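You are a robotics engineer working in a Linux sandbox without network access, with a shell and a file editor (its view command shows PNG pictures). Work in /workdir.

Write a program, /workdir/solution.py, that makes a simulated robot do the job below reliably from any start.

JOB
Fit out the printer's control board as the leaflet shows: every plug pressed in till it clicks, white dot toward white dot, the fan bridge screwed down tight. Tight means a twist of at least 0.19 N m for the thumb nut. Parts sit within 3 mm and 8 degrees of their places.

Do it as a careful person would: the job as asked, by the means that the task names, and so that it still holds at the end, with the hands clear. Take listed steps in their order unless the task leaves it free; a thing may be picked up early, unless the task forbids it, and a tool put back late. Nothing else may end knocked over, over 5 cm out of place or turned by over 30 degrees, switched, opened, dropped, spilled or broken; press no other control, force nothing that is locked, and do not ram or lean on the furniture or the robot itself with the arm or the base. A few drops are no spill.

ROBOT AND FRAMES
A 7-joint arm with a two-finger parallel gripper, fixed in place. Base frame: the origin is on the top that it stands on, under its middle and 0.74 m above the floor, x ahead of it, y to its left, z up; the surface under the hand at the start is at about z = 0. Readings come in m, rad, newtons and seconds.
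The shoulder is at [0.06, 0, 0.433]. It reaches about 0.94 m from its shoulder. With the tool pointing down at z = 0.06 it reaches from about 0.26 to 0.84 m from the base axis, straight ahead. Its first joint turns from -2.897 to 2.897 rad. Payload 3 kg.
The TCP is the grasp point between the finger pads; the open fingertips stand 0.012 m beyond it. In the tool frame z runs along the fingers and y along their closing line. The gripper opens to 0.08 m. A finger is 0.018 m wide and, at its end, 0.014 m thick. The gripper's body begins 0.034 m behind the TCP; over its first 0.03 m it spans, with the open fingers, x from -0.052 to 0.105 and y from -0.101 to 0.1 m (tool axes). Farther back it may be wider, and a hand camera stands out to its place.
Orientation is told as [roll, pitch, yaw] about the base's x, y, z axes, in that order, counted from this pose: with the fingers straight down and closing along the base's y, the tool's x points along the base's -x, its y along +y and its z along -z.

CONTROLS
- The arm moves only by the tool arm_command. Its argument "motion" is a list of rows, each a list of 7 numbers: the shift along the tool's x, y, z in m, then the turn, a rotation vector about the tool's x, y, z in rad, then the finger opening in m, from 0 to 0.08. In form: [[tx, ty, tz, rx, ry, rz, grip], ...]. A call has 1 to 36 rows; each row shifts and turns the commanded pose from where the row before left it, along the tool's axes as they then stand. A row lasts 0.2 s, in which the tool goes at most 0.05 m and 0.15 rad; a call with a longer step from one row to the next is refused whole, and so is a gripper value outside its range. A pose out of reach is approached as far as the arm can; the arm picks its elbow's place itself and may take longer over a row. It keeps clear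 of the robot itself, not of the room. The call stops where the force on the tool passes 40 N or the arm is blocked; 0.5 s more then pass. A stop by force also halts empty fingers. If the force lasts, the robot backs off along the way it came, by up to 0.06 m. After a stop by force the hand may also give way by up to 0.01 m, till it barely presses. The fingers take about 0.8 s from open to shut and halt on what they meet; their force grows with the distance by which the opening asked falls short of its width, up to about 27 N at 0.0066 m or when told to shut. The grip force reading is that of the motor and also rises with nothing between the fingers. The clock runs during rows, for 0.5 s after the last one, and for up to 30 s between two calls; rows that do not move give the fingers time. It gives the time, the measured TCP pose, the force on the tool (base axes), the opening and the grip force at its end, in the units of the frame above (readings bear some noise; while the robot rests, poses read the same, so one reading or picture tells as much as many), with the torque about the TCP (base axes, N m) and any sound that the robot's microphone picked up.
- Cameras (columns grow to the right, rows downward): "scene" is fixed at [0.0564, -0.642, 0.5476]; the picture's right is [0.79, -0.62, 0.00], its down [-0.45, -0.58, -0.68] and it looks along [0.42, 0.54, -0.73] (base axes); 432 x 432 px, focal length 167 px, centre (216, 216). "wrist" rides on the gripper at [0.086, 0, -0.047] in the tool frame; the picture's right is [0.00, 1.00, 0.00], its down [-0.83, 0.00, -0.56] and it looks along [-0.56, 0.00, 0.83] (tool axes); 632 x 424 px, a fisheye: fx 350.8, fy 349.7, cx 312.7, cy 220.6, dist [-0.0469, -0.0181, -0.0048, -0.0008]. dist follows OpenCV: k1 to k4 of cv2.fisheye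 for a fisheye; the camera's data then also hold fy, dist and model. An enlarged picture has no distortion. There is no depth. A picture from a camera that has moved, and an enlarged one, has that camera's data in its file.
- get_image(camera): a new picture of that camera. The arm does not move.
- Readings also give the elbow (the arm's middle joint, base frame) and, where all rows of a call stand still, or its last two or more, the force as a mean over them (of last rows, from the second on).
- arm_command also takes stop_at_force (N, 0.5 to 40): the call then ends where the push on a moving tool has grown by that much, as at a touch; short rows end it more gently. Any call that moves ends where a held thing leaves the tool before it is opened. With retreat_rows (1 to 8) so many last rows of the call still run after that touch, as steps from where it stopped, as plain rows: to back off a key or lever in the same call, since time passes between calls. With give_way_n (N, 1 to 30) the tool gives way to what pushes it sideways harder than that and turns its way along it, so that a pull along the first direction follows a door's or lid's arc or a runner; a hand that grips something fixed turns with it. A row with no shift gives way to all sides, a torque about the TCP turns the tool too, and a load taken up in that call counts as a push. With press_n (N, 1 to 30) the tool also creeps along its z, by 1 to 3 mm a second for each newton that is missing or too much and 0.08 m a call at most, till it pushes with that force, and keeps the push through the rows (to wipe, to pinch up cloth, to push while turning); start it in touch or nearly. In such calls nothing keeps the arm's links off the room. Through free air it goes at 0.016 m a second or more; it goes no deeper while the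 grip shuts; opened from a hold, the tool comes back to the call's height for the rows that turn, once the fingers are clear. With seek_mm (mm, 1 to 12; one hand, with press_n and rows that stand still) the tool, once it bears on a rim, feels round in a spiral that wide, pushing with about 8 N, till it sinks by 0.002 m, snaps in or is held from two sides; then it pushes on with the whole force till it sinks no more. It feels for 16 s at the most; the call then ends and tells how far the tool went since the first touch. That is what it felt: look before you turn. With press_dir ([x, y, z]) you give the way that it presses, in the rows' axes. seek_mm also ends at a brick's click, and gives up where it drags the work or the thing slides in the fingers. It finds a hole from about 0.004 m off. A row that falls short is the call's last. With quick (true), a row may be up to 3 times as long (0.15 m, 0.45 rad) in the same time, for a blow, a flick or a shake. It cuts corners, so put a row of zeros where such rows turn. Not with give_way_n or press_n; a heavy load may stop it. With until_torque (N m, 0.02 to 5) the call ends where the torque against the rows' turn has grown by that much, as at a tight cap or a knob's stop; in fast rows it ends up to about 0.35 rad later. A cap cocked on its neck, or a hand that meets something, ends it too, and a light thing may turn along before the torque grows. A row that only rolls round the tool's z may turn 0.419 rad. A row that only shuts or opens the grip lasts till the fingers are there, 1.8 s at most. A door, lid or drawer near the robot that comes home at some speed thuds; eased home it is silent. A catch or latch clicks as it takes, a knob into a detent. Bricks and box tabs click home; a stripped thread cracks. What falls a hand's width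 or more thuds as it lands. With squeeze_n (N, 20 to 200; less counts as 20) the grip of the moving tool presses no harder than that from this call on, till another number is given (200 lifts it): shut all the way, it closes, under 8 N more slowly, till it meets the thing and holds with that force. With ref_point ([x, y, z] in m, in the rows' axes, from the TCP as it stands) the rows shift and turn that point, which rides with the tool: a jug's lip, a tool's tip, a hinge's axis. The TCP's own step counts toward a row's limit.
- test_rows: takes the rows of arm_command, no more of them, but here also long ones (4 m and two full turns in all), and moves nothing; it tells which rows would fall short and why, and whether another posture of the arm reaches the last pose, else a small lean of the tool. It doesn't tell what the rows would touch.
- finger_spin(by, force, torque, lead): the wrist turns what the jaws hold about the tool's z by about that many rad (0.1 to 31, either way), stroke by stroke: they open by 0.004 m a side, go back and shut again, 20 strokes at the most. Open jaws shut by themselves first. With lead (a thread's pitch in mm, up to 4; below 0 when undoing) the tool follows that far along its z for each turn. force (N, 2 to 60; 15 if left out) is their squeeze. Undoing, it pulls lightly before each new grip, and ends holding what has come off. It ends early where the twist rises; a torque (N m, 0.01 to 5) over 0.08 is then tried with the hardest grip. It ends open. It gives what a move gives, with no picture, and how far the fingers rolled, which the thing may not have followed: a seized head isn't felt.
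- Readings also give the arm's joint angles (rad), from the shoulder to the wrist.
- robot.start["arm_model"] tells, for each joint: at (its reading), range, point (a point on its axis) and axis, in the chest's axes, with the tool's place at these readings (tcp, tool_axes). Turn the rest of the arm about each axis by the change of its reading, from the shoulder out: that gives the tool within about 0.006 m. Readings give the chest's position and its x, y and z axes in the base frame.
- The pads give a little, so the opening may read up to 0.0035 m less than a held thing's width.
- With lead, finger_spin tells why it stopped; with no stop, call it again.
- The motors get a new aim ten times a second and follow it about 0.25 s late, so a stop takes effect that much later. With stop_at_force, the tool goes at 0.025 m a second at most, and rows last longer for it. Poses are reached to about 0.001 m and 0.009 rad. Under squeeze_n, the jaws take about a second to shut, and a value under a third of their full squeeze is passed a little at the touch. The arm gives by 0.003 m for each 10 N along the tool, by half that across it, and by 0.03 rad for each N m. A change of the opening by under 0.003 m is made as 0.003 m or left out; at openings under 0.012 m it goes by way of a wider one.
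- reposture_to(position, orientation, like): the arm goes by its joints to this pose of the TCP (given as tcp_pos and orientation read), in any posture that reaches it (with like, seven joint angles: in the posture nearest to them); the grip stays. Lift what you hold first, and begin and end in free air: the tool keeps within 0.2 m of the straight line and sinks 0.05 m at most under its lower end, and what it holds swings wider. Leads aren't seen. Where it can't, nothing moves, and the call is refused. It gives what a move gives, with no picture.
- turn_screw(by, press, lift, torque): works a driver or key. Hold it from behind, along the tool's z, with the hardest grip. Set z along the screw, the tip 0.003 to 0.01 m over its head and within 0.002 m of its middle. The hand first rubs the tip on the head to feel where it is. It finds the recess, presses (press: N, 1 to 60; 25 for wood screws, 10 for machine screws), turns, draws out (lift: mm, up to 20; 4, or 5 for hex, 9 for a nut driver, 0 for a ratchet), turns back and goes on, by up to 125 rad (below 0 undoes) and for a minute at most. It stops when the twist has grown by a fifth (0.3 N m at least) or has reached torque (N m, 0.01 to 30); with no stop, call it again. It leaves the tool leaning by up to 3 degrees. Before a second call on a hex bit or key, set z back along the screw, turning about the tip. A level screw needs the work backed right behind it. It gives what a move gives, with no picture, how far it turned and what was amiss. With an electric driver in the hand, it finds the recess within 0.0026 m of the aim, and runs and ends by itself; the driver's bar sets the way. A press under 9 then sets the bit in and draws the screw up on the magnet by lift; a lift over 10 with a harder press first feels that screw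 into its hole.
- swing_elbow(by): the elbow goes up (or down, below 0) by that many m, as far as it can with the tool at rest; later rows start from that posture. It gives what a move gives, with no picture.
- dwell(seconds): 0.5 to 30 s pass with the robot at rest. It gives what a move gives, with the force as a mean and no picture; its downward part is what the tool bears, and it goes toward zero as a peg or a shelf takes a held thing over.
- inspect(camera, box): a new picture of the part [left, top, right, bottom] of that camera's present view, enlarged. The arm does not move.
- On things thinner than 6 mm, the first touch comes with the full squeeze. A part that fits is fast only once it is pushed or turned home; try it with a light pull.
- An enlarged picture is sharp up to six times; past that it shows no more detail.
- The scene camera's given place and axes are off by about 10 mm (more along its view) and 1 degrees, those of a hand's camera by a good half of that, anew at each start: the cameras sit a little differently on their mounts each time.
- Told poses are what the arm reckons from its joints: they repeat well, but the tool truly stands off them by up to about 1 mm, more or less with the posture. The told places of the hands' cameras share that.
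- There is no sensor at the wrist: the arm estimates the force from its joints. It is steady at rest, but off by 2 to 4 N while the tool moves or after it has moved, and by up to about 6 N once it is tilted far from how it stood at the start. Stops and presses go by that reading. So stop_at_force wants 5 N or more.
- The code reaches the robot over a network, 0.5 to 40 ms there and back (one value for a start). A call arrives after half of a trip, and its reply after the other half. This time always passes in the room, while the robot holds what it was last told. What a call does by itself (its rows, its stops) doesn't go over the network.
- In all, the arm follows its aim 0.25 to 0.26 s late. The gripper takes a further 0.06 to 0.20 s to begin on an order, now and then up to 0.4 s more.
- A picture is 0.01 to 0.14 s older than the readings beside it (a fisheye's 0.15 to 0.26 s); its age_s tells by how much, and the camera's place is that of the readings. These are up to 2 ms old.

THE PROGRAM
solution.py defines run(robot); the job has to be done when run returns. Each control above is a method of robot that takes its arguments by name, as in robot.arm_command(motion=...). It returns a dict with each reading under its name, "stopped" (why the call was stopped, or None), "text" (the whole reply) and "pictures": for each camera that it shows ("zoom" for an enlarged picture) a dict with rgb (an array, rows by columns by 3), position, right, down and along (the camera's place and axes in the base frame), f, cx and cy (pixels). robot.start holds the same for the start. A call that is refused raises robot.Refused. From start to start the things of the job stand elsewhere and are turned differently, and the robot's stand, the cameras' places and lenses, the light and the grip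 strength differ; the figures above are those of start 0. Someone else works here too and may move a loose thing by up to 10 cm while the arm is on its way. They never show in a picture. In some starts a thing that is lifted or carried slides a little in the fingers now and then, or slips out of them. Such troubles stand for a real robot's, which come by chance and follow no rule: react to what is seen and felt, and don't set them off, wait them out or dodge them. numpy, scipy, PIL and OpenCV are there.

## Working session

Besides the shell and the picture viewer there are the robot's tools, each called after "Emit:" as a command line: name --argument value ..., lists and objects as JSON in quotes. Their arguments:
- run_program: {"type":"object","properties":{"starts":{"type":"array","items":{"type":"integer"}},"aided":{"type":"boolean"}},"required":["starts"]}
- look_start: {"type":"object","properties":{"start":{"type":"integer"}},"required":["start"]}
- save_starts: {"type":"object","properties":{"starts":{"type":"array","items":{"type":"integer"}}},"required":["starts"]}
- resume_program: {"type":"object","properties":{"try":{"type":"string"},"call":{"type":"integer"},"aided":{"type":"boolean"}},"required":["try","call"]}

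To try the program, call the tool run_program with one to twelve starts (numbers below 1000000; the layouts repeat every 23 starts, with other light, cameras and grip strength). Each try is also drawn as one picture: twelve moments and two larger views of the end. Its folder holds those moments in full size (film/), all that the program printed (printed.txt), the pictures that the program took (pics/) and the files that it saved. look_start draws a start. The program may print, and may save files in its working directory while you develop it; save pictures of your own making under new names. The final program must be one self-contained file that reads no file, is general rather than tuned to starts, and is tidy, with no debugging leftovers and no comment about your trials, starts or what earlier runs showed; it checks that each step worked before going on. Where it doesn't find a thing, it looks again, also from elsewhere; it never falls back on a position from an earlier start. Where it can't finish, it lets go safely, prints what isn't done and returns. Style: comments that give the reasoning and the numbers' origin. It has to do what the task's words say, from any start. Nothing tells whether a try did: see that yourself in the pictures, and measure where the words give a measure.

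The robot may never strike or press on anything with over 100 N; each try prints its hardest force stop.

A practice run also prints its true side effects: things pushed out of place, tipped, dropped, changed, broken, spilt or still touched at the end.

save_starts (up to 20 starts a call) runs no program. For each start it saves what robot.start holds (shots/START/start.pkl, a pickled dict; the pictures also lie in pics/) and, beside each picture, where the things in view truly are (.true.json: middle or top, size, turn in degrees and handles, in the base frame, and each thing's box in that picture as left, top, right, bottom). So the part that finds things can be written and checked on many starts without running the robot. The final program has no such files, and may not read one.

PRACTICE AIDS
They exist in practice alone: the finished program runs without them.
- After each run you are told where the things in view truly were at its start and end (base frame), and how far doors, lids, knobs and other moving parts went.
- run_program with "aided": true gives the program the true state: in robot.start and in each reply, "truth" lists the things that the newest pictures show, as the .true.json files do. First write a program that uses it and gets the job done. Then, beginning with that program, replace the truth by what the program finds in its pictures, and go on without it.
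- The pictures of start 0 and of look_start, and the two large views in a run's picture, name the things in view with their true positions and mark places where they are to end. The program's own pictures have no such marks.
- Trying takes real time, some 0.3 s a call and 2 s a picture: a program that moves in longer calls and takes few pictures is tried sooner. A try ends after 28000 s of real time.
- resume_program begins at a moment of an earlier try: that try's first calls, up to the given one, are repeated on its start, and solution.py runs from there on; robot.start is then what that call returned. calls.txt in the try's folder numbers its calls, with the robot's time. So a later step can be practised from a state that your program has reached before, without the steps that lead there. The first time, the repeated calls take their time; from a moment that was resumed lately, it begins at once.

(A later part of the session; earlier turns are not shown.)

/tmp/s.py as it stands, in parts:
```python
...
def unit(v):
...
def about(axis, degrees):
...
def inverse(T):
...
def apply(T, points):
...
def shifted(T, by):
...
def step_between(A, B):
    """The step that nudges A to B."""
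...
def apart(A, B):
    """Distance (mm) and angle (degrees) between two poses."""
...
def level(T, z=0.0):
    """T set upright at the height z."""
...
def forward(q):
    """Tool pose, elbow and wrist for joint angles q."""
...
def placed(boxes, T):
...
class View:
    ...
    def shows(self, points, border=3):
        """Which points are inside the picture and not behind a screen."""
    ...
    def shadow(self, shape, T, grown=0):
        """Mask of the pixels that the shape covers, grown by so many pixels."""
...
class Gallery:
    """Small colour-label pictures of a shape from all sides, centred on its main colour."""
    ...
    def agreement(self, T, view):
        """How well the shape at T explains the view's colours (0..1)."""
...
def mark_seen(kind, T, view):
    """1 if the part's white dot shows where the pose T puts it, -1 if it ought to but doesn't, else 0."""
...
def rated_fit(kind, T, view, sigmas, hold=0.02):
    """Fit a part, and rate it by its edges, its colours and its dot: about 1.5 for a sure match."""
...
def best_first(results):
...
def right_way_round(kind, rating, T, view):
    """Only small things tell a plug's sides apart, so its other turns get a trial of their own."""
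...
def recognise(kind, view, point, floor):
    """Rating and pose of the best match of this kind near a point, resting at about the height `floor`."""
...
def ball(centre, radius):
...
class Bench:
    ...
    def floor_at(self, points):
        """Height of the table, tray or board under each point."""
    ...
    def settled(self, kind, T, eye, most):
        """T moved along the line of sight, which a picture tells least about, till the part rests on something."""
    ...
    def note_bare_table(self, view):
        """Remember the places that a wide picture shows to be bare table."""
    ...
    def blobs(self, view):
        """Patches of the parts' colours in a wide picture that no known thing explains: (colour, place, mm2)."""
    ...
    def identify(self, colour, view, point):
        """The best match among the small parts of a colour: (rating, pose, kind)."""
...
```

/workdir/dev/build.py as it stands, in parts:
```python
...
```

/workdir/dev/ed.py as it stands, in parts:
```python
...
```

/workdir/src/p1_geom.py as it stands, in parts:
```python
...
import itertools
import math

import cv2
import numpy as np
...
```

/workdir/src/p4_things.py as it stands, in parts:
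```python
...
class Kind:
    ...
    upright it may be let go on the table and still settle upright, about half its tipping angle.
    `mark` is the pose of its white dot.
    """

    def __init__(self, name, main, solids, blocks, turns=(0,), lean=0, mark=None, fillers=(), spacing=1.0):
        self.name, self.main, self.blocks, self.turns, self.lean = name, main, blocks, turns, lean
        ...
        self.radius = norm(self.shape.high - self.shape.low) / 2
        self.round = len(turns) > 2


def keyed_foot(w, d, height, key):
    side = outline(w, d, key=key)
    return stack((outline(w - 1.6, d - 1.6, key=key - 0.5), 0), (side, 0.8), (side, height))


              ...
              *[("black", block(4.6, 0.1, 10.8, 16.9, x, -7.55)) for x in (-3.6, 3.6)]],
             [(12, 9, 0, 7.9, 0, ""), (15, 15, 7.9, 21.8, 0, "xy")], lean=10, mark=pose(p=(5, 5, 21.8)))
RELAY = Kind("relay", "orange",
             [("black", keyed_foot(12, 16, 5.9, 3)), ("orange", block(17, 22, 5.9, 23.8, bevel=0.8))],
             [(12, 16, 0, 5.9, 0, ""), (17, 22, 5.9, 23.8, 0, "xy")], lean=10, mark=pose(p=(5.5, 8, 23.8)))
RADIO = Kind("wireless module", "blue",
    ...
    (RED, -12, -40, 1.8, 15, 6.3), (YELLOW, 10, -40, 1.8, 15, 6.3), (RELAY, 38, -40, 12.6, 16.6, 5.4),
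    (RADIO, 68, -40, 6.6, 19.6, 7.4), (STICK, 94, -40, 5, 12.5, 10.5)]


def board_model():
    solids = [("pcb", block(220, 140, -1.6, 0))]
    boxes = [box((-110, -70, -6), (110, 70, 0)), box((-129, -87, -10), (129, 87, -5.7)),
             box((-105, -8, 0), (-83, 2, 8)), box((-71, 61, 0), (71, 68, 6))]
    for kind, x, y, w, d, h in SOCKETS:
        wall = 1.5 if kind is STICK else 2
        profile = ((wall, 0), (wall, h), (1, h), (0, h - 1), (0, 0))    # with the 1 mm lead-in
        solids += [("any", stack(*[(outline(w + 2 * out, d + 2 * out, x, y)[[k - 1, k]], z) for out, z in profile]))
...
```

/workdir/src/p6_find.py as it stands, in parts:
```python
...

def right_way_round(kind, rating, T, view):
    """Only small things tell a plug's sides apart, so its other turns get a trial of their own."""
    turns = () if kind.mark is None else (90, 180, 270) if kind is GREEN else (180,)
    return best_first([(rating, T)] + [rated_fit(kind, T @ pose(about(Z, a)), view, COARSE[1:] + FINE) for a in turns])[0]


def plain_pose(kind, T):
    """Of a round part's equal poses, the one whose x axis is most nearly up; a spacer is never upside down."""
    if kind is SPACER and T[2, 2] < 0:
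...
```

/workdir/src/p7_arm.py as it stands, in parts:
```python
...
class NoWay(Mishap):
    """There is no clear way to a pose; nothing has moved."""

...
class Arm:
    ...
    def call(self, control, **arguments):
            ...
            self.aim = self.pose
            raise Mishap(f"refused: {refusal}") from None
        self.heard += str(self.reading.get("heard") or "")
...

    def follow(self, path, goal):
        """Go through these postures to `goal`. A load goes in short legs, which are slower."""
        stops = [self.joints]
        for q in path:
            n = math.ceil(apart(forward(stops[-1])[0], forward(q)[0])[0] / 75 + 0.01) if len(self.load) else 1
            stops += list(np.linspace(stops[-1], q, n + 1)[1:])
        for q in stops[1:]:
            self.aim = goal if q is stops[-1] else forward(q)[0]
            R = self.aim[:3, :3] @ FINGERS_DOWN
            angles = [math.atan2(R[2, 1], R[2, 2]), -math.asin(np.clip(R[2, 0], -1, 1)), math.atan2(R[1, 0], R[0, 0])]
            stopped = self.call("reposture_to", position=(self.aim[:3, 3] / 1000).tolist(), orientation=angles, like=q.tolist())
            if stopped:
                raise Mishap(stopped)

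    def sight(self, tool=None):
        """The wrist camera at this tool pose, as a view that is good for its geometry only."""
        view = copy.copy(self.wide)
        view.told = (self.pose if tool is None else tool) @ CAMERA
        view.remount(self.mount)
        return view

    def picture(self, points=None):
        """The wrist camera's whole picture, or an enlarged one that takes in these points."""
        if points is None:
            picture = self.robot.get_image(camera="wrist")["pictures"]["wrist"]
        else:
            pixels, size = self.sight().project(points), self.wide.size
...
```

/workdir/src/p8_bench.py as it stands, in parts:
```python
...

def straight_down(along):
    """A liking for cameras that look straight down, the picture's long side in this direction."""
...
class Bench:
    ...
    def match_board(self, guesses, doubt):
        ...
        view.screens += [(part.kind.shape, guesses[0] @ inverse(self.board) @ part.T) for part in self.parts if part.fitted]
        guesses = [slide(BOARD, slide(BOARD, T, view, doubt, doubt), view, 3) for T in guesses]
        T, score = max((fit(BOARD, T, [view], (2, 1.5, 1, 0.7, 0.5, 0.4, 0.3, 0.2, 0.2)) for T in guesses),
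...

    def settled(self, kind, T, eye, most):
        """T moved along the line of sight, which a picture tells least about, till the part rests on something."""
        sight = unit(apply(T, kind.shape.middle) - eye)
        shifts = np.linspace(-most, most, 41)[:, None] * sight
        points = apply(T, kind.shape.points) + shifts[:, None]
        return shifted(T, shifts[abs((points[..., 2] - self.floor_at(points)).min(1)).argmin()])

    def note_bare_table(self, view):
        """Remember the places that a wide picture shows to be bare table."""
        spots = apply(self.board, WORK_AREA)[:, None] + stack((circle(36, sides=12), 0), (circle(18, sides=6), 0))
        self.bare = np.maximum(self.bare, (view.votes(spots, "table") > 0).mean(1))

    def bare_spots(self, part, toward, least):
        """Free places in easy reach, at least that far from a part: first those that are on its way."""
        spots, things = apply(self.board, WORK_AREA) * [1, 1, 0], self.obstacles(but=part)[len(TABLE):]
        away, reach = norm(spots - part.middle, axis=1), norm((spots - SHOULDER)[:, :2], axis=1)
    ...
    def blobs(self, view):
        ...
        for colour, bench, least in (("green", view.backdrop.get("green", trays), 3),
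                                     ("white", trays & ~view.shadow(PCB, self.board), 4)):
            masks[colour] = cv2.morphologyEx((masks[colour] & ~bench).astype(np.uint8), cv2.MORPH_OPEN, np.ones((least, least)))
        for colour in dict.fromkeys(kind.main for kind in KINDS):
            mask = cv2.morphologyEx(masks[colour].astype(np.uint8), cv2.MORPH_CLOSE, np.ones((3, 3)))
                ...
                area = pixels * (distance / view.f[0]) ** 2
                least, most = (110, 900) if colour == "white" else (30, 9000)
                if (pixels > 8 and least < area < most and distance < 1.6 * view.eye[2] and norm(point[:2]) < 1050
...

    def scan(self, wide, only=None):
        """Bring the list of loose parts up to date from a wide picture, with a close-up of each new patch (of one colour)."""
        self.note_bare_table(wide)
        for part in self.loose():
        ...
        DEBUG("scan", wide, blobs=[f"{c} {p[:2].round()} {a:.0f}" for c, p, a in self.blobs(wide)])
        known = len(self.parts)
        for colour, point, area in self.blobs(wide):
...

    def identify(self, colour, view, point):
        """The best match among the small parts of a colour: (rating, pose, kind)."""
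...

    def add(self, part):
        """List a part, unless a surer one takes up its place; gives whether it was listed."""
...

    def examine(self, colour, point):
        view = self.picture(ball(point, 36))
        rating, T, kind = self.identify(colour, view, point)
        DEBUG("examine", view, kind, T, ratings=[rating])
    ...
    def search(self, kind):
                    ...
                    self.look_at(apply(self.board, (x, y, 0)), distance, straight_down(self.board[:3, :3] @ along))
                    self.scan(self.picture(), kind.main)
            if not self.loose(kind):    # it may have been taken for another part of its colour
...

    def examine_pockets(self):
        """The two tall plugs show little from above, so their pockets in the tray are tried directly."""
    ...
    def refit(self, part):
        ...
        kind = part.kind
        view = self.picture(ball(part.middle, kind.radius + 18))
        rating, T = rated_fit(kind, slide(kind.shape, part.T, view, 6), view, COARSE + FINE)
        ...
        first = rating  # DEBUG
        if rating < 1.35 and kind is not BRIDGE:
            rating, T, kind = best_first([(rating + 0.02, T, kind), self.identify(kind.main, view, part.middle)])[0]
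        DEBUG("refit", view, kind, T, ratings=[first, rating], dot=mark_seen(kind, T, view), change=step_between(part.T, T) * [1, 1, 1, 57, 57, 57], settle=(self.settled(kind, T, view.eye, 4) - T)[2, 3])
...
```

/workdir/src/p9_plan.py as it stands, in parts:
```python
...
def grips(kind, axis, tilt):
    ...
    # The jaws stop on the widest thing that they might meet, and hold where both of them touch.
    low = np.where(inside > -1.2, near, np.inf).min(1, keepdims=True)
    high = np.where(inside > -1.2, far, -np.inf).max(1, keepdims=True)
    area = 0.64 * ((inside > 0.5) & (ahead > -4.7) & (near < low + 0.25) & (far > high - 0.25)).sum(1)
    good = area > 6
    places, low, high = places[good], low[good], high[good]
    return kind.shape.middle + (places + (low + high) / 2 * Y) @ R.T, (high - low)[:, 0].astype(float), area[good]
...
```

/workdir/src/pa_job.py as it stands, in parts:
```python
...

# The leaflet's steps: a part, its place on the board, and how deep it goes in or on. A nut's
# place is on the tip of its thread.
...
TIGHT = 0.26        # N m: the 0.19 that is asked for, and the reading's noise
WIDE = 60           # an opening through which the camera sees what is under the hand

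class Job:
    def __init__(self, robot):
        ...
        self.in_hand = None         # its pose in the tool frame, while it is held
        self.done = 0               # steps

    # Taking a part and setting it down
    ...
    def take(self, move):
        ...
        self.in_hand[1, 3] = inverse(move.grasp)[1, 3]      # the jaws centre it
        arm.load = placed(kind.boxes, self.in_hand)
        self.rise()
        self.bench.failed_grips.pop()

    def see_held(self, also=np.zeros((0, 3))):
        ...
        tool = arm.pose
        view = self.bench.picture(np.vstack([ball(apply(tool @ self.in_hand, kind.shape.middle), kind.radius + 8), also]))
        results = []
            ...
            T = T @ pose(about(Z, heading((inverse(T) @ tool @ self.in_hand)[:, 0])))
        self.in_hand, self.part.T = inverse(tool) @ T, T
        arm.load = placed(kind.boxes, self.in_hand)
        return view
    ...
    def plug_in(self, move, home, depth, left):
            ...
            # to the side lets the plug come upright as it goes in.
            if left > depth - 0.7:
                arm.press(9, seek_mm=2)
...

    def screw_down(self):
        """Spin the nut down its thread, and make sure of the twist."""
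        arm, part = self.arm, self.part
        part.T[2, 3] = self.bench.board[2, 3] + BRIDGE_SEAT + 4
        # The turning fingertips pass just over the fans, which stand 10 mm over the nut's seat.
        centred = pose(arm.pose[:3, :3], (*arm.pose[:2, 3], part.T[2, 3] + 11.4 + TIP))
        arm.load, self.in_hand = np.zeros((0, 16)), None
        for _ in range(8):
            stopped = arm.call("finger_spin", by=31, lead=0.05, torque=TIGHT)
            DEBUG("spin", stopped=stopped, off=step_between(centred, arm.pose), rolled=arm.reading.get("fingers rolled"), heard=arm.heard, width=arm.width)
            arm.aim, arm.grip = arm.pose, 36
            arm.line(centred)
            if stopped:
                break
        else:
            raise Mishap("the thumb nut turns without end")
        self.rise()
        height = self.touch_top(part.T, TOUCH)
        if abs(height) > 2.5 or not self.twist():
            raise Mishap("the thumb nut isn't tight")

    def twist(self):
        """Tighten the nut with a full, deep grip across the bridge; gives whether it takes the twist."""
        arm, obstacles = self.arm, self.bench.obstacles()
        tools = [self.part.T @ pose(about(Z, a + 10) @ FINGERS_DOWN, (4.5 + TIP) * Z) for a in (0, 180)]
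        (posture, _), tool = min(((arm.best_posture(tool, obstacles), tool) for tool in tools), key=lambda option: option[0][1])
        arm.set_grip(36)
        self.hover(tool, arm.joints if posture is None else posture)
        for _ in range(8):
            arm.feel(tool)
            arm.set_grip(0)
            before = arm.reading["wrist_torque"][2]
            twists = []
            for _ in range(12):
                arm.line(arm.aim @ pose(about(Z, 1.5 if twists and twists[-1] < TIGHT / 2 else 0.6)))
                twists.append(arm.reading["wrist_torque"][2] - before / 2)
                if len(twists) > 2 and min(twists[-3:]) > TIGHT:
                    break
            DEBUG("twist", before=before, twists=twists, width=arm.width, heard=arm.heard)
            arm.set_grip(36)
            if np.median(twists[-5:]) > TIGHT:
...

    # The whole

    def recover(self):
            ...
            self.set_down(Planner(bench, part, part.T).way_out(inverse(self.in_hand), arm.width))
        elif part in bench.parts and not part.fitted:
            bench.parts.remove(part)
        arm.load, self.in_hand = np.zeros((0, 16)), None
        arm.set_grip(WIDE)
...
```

```bash
cd /workdir/dev
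cat > e1.py <<'E'
from ed import ed
ed('p1','import math\n','import math\nimport re\n')
ed('p7',('    def follow(self','    def sight(self'),'''    def follow(self, path, goal):
        """Go through these postures to `goal`. Long turns go in legs, and a load in short ones, which are slower."""
        stops = [self.joints]
        for q in path:
            length = apart(forward(stops[-1])[0], forward(q)[0])[0] if len(self.load) else 0
            n = 1 + int(max(length / 75, abs(q - stops[-1]).max() / 1.4))
            stops += list(np.linspace(stops[-1], q, n + 1)[1:])
        for q in stops[1:]:
            self.reposture(q, goal if q is stops[-1] else forward(q)[0])

    def reposture(self, q, T, halvings=2):
        """Go by the joints to the posture q, which has the tool at T; where that is refused, by halves or by rows."""
        R, self.aim = T[:3, :3] @ FINGERS_DOWN, T
        angles = [math.atan2(R[2, 1], R[2, 2]), -math.asin(np.clip(R[2, 0], -1, 1)), math.atan2(R[1, 0], R[0, 0])]
        try:
            stopped = self.call("reposture_to", position=(T[:3, 3] / 1000).tolist(), orientation=angles, like=q.tolist())
        except NoWay:
            if halvings:
                middle = (self.joints + q) / 2
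                self.reposture(middle, forward(middle)[0], halvings - 1)
                return self.reposture(q, T, halvings - 1)
            stopped = self.line(T, 15, stop_at_force=2 * TOUCH)
        if stopped:
            raise Mishap(stopped)

''',
'''raise Mishap(f"refused: {refusal}") from None''','''raise NoWay(f"the robot refused: {refusal}") from None''',
'There is no clear way to a pose; nothing has moved.','There is no clear way to a pose.')
ed('p4','''    `mark` is the pose of its white dot.
''','''    `mark` is the pose of its white dot. `cube` tells that its body looks much the same from all sides.
''',
'mark=None, fillers=(), spacing=1.0):','mark=None, fillers=(), spacing=1.0, cube=False):',
'''        self.round = len(turns) > 2
''','''        self.round = len(turns) > 2
        # Other poses, in its own frame, that only small things tell from the true one.
        centre = np.mean(blocks[-1][2:4]) * Z
        tips = [np.eye(3), about(Y, 180)] + [about(axis, a) for axis in (X, Y) for a in (-90, 90) if cube]
        spins = [about(Z, a) for a in range(0, 360, 90 if cube else 180) if a not in turns[1:]]
        self.lookalikes = [pose(A @ B, centre - A @ B @ centre) for A in tips for B in spins][1:]
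''',
'lean=10, mark=pose(p=(5, 5, 21.8)))','lean=10, mark=pose(p=(5, 5, 21.8)), cube=True)',
'lean=10, mark=pose(p=(5.5, 8, 23.8)))','lean=10, mark=pose(p=(5.5, 8, 23.8)), cube=True)',
'''    (RADIO, 68, -40, 6.6, 19.6, 7.4), (STICK, 94, -40, 5, 12.5, 10.5)]
''','''    (RADIO, 68, -40, 6.6, 19.6, 7.4), (STICK, 94, -40, 5, 12.5, 10.5)]
BRIDGE_SEAT = SEAT + SPACER.height

# The leaflet's steps: a part, its place on the board, and how deep it goes in or on. A nut's
# place is on the tip of its thread.
STEPS = [*[(kind, (x, y, SEAT), h - SEAT) for kind, x, y, _, _, h in SOCKETS],
         *[(SPACER, (x, y, SEAT), POST_TOP - SEAT) for x, y in POSTS],
         (BRIDGE, (0, 35, BRIDGE_SEAT), POST_TOP - BRIDGE_SEAT),
         *[(NUT, (x, y, POST_TOP - 0.5), 0.5) for x, y in POSTS]]
''')
ed('p6',('def right_way_round','def plain_pose'),'''def right_way_round(kind, rating, T, view):
    """Only small things tell a part's sides apart, so the poses that look alike get a trial of their own."""
    others = [T @ other for other in kind.lookalikes]
    others.sort(key=lambda other: -Gallery(kind).agreement(other, view) - 0.08 * mark_seen(kind, other, view))
    return best_first([(rating, T)] + [rated_fit(kind, other, view, COARSE[1:] + FINE) for other in others[:9]])[0]


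''')
ed('p9','inside > -1.2, near','inside > -2, near','inside > -1.2, far','inside > -2, far',
'''    good = area > 6
''','''    good = (area > 6) & ((high - low)[:, 0] > 4)        # a thinner hold can't be told from empty jaws
''')
ed('p8',
('    def settled(self','    def note_bare'),'''    def settled(self, kind, T, eye, most):
        """T moved along the line of sight, which a picture tells least about, till the part rests on something.

        On the bare table the height is sure; elsewhere the part is lowered by at most so much.
        """
        floors = self.floor_at(apply(T, 1.2 * kind.shape.corners))
        if np.ptp(floors) == 0 and T[2, 2] > 0.997:
            T = level(T, T[2, 3])
        sight = unit(apply(T, kind.shape.middle) - eye)
        shifts = np.arange(-12, most + 3 * (floors.max() == 0), 0.2)[:, None] * sight
        points = apply(T, kind.shape.points) + shifts[:, None]
        misfit = abs((points[..., 2] - self.floor_at(points)).min(1)) + 0.3 * norm(shifts, axis=1)
        return shifted(T, shifts[misfit.argmin()])

''',
('    def scan(self','        self.note_bare_table(wide)'),'''    def missing(self, kind):
        return sum(part.kind is kind for part in self.parts) < sum(step[0] is kind for step in STEPS)

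    def scan(self, wide, wanted=None):
        """Bring the list of loose parts up to date from a wide picture, with a close-up of each new patch.

        With a kind `wanted`, any patch at all is tried for that kind.
        """
''',
('        known = len(self.parts)','    def identify'),'''        known = list(self.parts)
        self.examine_pockets(wide)
        for colour, point, area in sorted(self.blobs(wide), key=lambda blob: not wanted or blob[0] != wanted.main):
            if any(gap(part.boxes, box(point, point)[None]) < 8 for part in self.parts if part not in known):
                continue
            if wanted and self.missing(wanted) and self.floor_at(point) < BOARD_TOP and wanted is not BRIDGE:
                self.examine({colour, wanted.main}, point)
            elif colour == "orange" and area > 800 and self.examine_bridge(wide, point):
                continue
            elif colour != "black" and (colour != "white" or self.missing(SPACER)):
                self.examine({colour}, point)

''',
('    def identify(self','    def add(self'),'''    def identify(self, colours, view, point):
        """The best match among the small parts of these colours: (rating, pose, kind)."""
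        return best_first((*recognise(kind, view, point, self.floor_at(point)), kind)
                          for kind in KINDS if kind.main in colours and kind is not BRIDGE)[0]

''',
'def examine(self, colour, point):','def examine(self, colours, point):',
'self.identify(colour, view, point)','self.identify(colours, view, point)',
'self.identify(kind.main, view, part.middle)','self.identify({kind.main}, view, part.middle)',
'self.scan(self.picture(), kind.main)','self.scan(self.picture(), kind)',
('    def examine_pockets','            guesses = [slide'),'''    def examine_pockets(self, wide):
        """The two tall plugs show little from above, so their pockets in the tray are tried directly."""
        tray = self.holders[-1][2]
        for kind, place in ((RADIO, (70, 35, 6)), (STICK, (46, -35, 6))):
            middle = apply(tray, place) + 20 * Z
            if len(self.holders) < 2 or not self.missing(kind) or not wide.shows(ball(middle, 20), 20).all():
                continue
            view = self.picture(ball(middle, 36))
''',
'view = self.picture(ball(part.middle, kind.radius + 18))','view = self.picture(surroundings(kind, part.T, 18))',
'''        if rating < 1.35 and kind is not BRIDGE:''','''        if (rating < 1.35 or mark_seen(kind, T, view) < 0) and kind is not BRIDGE:''',
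'''def straight_down(along):''','''def surroundings(kind, T, margin):
    """Points round a part, that far from it."""
    corners = list(itertools.product(*zip(kind.shape.low, kind.shape.high)))
    return np.vstack([ball(corner, margin) for corner in apply(T, corners)])


def straight_down(along):''',
'''                                     ("white", trays & ~view.shadow(PCB, self.board), 4)):''','''                                     ("white", trays & ~view.shadow(PCB, self.board), 4),
                                     ("black", view.shadow(PLATE, self.board, 4), 4)):''',
'for colour in dict.fromkeys(kind.main for kind in KINDS):','for colour in [*dict.fromkeys(kind.main for kind in KINDS), "black"]:',
'(110, 900) if colour == "white" else','(110, 900) if colour in ("white", "black") else')
ed('pa',("# The leaflet's steps","WIDE = 60"),'''TIGHT, AMPLY_TIGHT = 0.19, 0.28     # N m: what is asked for, and half as much again
''',
'''        self.done = 0               # steps
''','''        self.as_taken = None        # the same, as reckoned from where it lay
        self.done = 0               # steps
''',
'''        arm.load = placed(kind.boxes, self.in_hand)
        self.rise()
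''','''        self.as_taken, arm.load = self.in_hand, placed(kind.boxes, self.in_hand)
        self.rise()
''',
'np.vstack([ball(apply(tool @ self.in_hand, kind.shape.middle), kind.radius + 8), also])','np.vstack([surroundings(kind, tool @ self.in_hand, 8), also])',
'''        self.in_hand, self.part.T = inverse(tool) @ T, T
''','''        # One picture tells its distance to about 1.5 mm; if it hasn't slid, where it lay tells that twice as well.
        middle = apply(T, kind.shape.middle)
        sight, change = unit(middle - view.eye), middle - apply(tool @ self.as_taken, kind.shape.middle)
        if norm(np.cross(sight, change)) < 1.8 and abs(sight @ change) < 4.5:
            T = shifted(T, -0.7 * (sight @ change) * sight)
        DEBUG("depth", along=sight @ change, across=norm(np.cross(sight, change)))
        self.in_hand, self.part.T = inverse(tool) @ T, T
''',
'if left > depth - 0.7:','if left > depth + 0.2:',
('    def screw_down','    # The whole'),'''    def screw_down(self):
        """Spin the nut down its thread; make sure that it is down, and of the twist."""
        arm, part = self.arm, self.part
        part.T[2, 3] = self.bench.board[2, 3] + BRIDGE_SEAT + 4
        # The turning fingertips pass just over the fans, which stand 10 mm over the nut's seat.
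        centred, posture = pose(arm.pose[:3, :3], (*arm.pose[:2, 3], part.T[2, 3] + 11.4 + TIP)), arm.joints
        arm.load, self.in_hand = np.zeros((0, 16)), None
        for _ in range(8):
            stopped = arm.call("finger_spin", by=31, lead=0.05, torque=AMPLY_TIGHT) or ""
            DEBUG("spin", stopped=stopped, off=step_between(centred, arm.pose), rolled=arm.reading.get("fingers rolled"), heard=arm.heard, width=arm.width)
            slip = re.search(r"about ([\\d.]+) N m", stopped)
            twist = AMPLY_TIGHT if "torque asked" in stopped else float(slip[1]) if slip else 0
            arm.aim, arm.grip = arm.pose, 36
            arm.line(centred)
            if twist > TIGHT / 2:
                self.rise()
                if abs(self.touch_top(part.T, TOUCH)) < 2.5:
                    if twist < AMPLY_TIGHT:
                        self.wrench()
                    if twist >= TIGHT:
                        return
                arm.set_grip(36)
                self.hover(centred, posture)
                arm.feel(centred)
        raise Mishap("the thumb nut doesn't get tight")

    def wrench(self):
        """Where the fingertips slip on the nut, brisk turns with a deep grip across the bridge take it further."""
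        arm, obstacles = self.arm, self.bench.obstacles()
        tools = [self.part.T @ pose(about(Z, a + 12) @ FINGERS_DOWN, (4.5 + TIP) * Z) for a in (0, 180)]
        (posture, _), tool = min(((arm.best_posture(tool, obstacles), tool) for tool in tools), key=lambda option: option[0][1])
        arm.set_grip(36)
        self.hover(tool, arm.joints if posture is None else posture)
        for _ in range(3):
            arm.feel(tool)
            arm.set_grip(0)
            arm.line(arm.aim @ pose(about(Z, 21)), until_torque=2 * AMPLY_TIGHT)
            arm.set_grip(36)
        self.rise()

''',
'''        elif part in bench.parts and not part.fitted:
            bench.parts.remove(part)
''','''        elif part in bench.parts and self.in_hand is not None:
            bench.parts.remove(part)
''')
E
python e1.py; grep -n "part.T = level(move.goal" -A3 ../src/pa_job.py
```

```text
202:        part.T = level(move.goal, planner.slot[2, 3])
203-        if kind is NUT:
204-            self.screw_down()
205-        elif kind in (SPACER, BRIDGE):
```

```bash
cd /workdir/dev; cat t_plan.py; (time python t_plan.py) 2>&1 | tail -32 | cut -c1-220; cat > t_rf.py <<'E'
from lib import *
for a in sys.argv[1:]:
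    r,n=a.split(':'); d=dbg(f'/workdir/runs/{r}/dbg/{int(n):03d}.pkl'); v=d['view']; k=d['kind']; t=time.time()
    r0,T=rated_fit(k,d['T'],v,FINE); r1,T1=right_way_round(k,r0,T,v); print(k.name,r0,r1,apart(T,T1),mark_seen(k,T,v),mark_seen(k,T1,v),time.time()-t)
print([(k.name,len(k.lookalikes)) for k in KINDS])
E
python t_rf.py 019_start22:270
```

```text
from t_rec import *
R=pickle.load(open('rec_all.pkl','rb'))
def world(r):
    b=bench_of(r); a=Arm.__new__(Arm); a.reading={'joint angles':b.q,'width':.06}; a.grip=60; a.load=np.zeros((0,16)); b.arm=a; a.obstacles=b.obstacles
    b.bare=np.zeros(len(WORK_AREA)); b.failed_grips=[]
    for f in sorted(glob.glob(r+'/dbg/*.pkl')):
        if pickle.load(open(f,'rb'))['tag']=='wide': b.note_bare_table(b.annotated(dbg(f)['view']))
    for f,_,kn,p,res,_ in R:
        if not f.startswith(r+'/'): continue
        kn=max(res,key=lambda n:res[n][0]); k=KN[kn]; T=res[kn][1]
        if k in(RADIO,STICK): continue
        T=b.settled(k,T,pickle.load(open(f,'rb'))['cam'][:3,3],12); P=Part(k,T)
        if k.round: P.T=pose(p=P.middle*[1,1,0]+b.floor_at(P.middle)*Z)
        if all(norm(P.middle-q.middle)>15 for q in b.parts): b.parts.append(P)
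    H=b.holders[1][2]; b.parts+=[Part(RADIO,H@pose(p=(70,35,6))),Part(STICK,H@pose(p=(46,-35,6)))]
    for t in b.truth:
        if t['name']=='fan bridge': b.parts.append(Part(BRIDGE,pose(about(Z,t['yaw']),np.array(t['centre'])*[1000,1000,0])))
    return b
def slot_of(b,k,i):
    S=[(x,y,SEAT) for q,x,y,*_ in SOCKETS if q is k] or {SPACER:[(-96,35,0),(96,35,0)],BRIDGE:[(0,35,34)],NUT:[(-96,35,45),(96,35,45)]}[k]
    return b.board@pose(p=S[min(i,len(S)-1)])
def sim(r):
    b=world(r); out=f"{r.split('start')[1]} n={len(b.parts)}: "; tt=time.time(); det=[]
    j=Job.__new__(Job); j.bench=b; j.arm=b.arm; j.part=None
    for k0,place,depth in STEPS:
        if not b.loose(k0): continue
        out+=' '+k0.name[:3]+':'; slot=b.board@pose(p=place)
        for step in range(8):
            m=None
            for pl in j.planners(k0,slot):
                m=next(pl.moves(),None)
                if m: break
            if m is None: P=b.loose(k0)[0]; out+=f'NONE(r={norm((P.middle-SHOULDER)[:2]):.0f},p={P.middle.round()},up={P.T[2,:3]})'; break
            P=j.part=pl.part; k=P.kind
            out+=(f'({k.name[:3]})' if pl.aside else '')+f'{"X" if m.purpose is SHIFT else m.purpose[0]}{m.lean or ""}'+(f'[{m.cost:.0f}]' if m.cost-{FIT:0,STAND_UP:5,LAY:10,SHIFT:14}[m.purpose]>(11 if k in(RED,YELLOW) else 5.5) else '')
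            det.append(f'{k.name} {m.purpose} cost {m.cost:.1f} lean {m.lean} w {m.width:.1f} open {m.opening:.0f} tcp {m.grasp[:3,3]} slant {angle_between(m.grasp[:3,2],-Z):.0f} up@pick {m.tool[2,:3]} z {m.tool[2,3]:.1f} strain {strain(m.posture):.1f} {strain(m.goal_posture):.1f}')
            if m.purpose is FIT: break
            P.T=pose(swing(m.goal[:3,:3]@m.up,Z)@m.goal[:3,:3],m.goal[:3,3]); P.T[2,3]-=apply(P.T,k.shape.corners)[:,2].min(); P.moves+=1
        P.T=slot; P.fitted=True
    return out+f'  t={time.time()-tt:.0f}',det
if __name__=='__main__':
    if len(sys.argv)>1:
        o,d=sim(RUNS[int(sys.argv[1])]); print(o); print('\n'.join(d))
    else:
        with Pool(2) as P:
            for o,d in P.imap(sim,RUNS): print(o,flush=True)
0 n=18:  blu:lsf blu:lsf blu:s8f blu:sf gol:l1sf gre:s2f gre:s1f gre:s1f red:lf4 yel:lf rel:s1f wir:f fir:f spa:f spa:f fan:f thu:f thu:f  t=8
1 n=16:  blu:s1f blu:s9f blu:s10f blu:lsf gol:lsf gre:s2f gre:s2f gre:s3f yel:lf rel:ls1f wir:Xf fir:f spa:f fan:f thu:f thu:f  t=9
2 n=15:  blu:lsf blu:lsf gre:s5f gre:ls2f gre:s3f red:Xl3f4 yel:f9 rel:ls2f wir:f fir:f spa:f spa:f fan:f thu:f thu:f  t=7
3 n=18:  blu:lsf blu:s6f blu:s6f blu:s3f gol:lsf gre:ls2f gre:s4f gre:s3f red:f12 yel:lf rel:s1f wir:f fir:f spa:f spa:f fan:f thu:f thu:f  t=6
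4 n=15:  blu:lsf blu:s2f gol:X[20]lsf gre:s1f gre:s1f red:lf4 yel:lf rel:s(fan)s(rel)sf wir:f fir:f spa:f spa:f fan:f thu:f thu:f  t=7
5 n=16:  blu:sf blu:l1sf blu:lsf gol:s6f gre:s1f gre:ls2f gre:s1f red:f10[12] yel:lf wir:f fir:f spa:f spa:f fan:f thu:f thu:f  t=6
6 n=18:  blu:Xl4[18]sf blu:Xl[17]sf blu:s4f blu:s3f gol:l1sf gre:s9f gre:s5f gre:s5f red:Xlf4 yel:f4 rel:s4f wir:f fir:f spa:f spa:f fan:f thu:f thu:f  t=8
7 n=17:  blu:lsf blu:s3f blu:lsf blu:l5sf gre:sf gre:s3f gre:(fir)s[11]sf red:lf4 yel:f10 rel:ls1f wir:f fir:f spa:f spa:f fan:f thu:f thu:f  t=9
8 n=17:  blu:lsf blu:s3f blu:s8[11]f gol:lsf gre:sf gre:s2f gre:ls2f red:lf4 yel:f1 rel:s1f wir:f fir:f spa:f spa:sf fan:f thu:f thu:f  t=12
9 n=18:  blu:lsf blu:lsf blu:s1f blu:lsf gol:s3f gre:s6f gre:ls2f gre:s8f red:lf4 yel:f2[11] rel:ls1f wir:f fir:f spa:f spa:f fan:f thu:f thu:f  t=8
10 n=18:  blu:lsf blu:s10f blu:lsf blu:X[21]s3f gol:s4f gre:ls2f gre:s3f gre:s3f red:Xlf4 yel:f6 rel:ls1f wir:f fir:f spa:f spa:f fan:f thu:f thu:f  t=9
11 n=17:  blu:s3f blu:sf blu:s4f blu:lsf gol:s8f gre:s3f gre:s5f gre:s5f red:lf4 yel:lf wir:f[7] fir:f spa:f spa:f fan:f thu:f thu:f  t=7
12 n=18:  blu:s8f blu:s3f blu:s6f blu:lsf gol:lsf gre:s4f gre:ls2f gre:s2f red:f2 yel:lf rel:s1f wir:f fir:f spa:f spa:f fan:f thu:f thu:f  t=7
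13 n=18:  blu:lsf blu:l1sf blu:lsf blu:s3f gol:s11f gre:s2f gre:s1f gre:s1f red:lf4 yel:l3f rel:s3f wir:f fir:f spa:f spa:f fan:f thu:f thu:f  t=9
14 n=18:  blu:l1sf blu:lsf blu:lsf blu:lsf gol:s4f gre:s3f gre:s1f gre:X[20]sf red:lf yel:f5[13] rel:s3f wir:f fir:f spa:f spa:f fan:f thu:f thu:f  t=11
15 n=16:  blu:s6f blu:lsf blu:lsf gol:lsf gre:ls2f gre:ls2f gre:s2f red:f[14] yel:f5 rel:s2f wir:f fir:f spa:f spa:f fan:f thu:f  t=10
16 n=18:  blu:sf blu:sf blu:s6f blu:s3f gol:s4f gre:s4f gre:ls2f gre:ls2f red:lf yel:l2f rel:s1f wir:f fir:f spa:f spa:f fan:f thu:f thu:sf  t=12
17 n=18:  blu:s4f blu:s3f blu:s3f blu:lsf gol:lsf gre:Xs5f gre:s3f gre:s3f red:lf yel:l3f rel:ls1f wir:f fir:f spa:f spa:f fan:f thu:f thu:f  t=10
18 n=16:  blu:lsf blu:s3f blu:s3f gol:s3f gre:ls2f gre:s[13]f gre:(fir)s[11]l1[16]s1f red:lf4 yel:l2f wir:f[7] fir:f spa:f spa:f fan:f thu:f thu:f  t=11
19 n=15:  blu:s6f blu:s1f gol:lsf gre:ls2f gre:s3f gre:s1f red:f11[12] yel:Xlf rel:l1s2f wir:f fir:f spa:f fan:f thu:f thu:f  t=7
20 n=16:  blu:s1f blu:lsf blu:lsf gol:s6f gre:ls2f gre:s4f gre:(wir)s[12]l11s2f red:lf yel:lf rel:s3f wir:f fir:f spa:f fan:f thu:f thu:f  t=7
21 n=18:  blu:lsf blu:s6f blu:s1[11]f blu:s3f gol:lsf gre:ls2f gre:s2f gre:ls2f red:Xlf4 yel:lf rel:ls1f wir:f[6] fir:f spa:f spa:f fan:f thu:f thu:f  t=7
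22 n=16:  blu:lss3f blu:lsf blu:f gol:s4f gre:sf gre:ls2f gre:s7f red:f4[11] yel:(fan)slf rel:s1f wir:f fir:f spa:f spa:f fan:f thu:f  t=7

real	1m43.340s
user	3m19.958s
sys	0m0.578s
relay 1.4188392967105115 1.6543585966280783 (np.float64(19.35715477367476), 177.76510054071957) -1 0 0.4721505641937256
[('blue driver', 3), ('gold driver', 3), ('green plug', 23), ('red fuse', 1), ('yellow fuse', 1), ('relay', 23), ('wireless module', 3), ('firmware stick', 1), ('spacer', 1), ('fan bridge', 1), ('thumb nut', 1)]
```

```bash
cd /workdir; python dev/build.py dev
```

```text
(no output)
```

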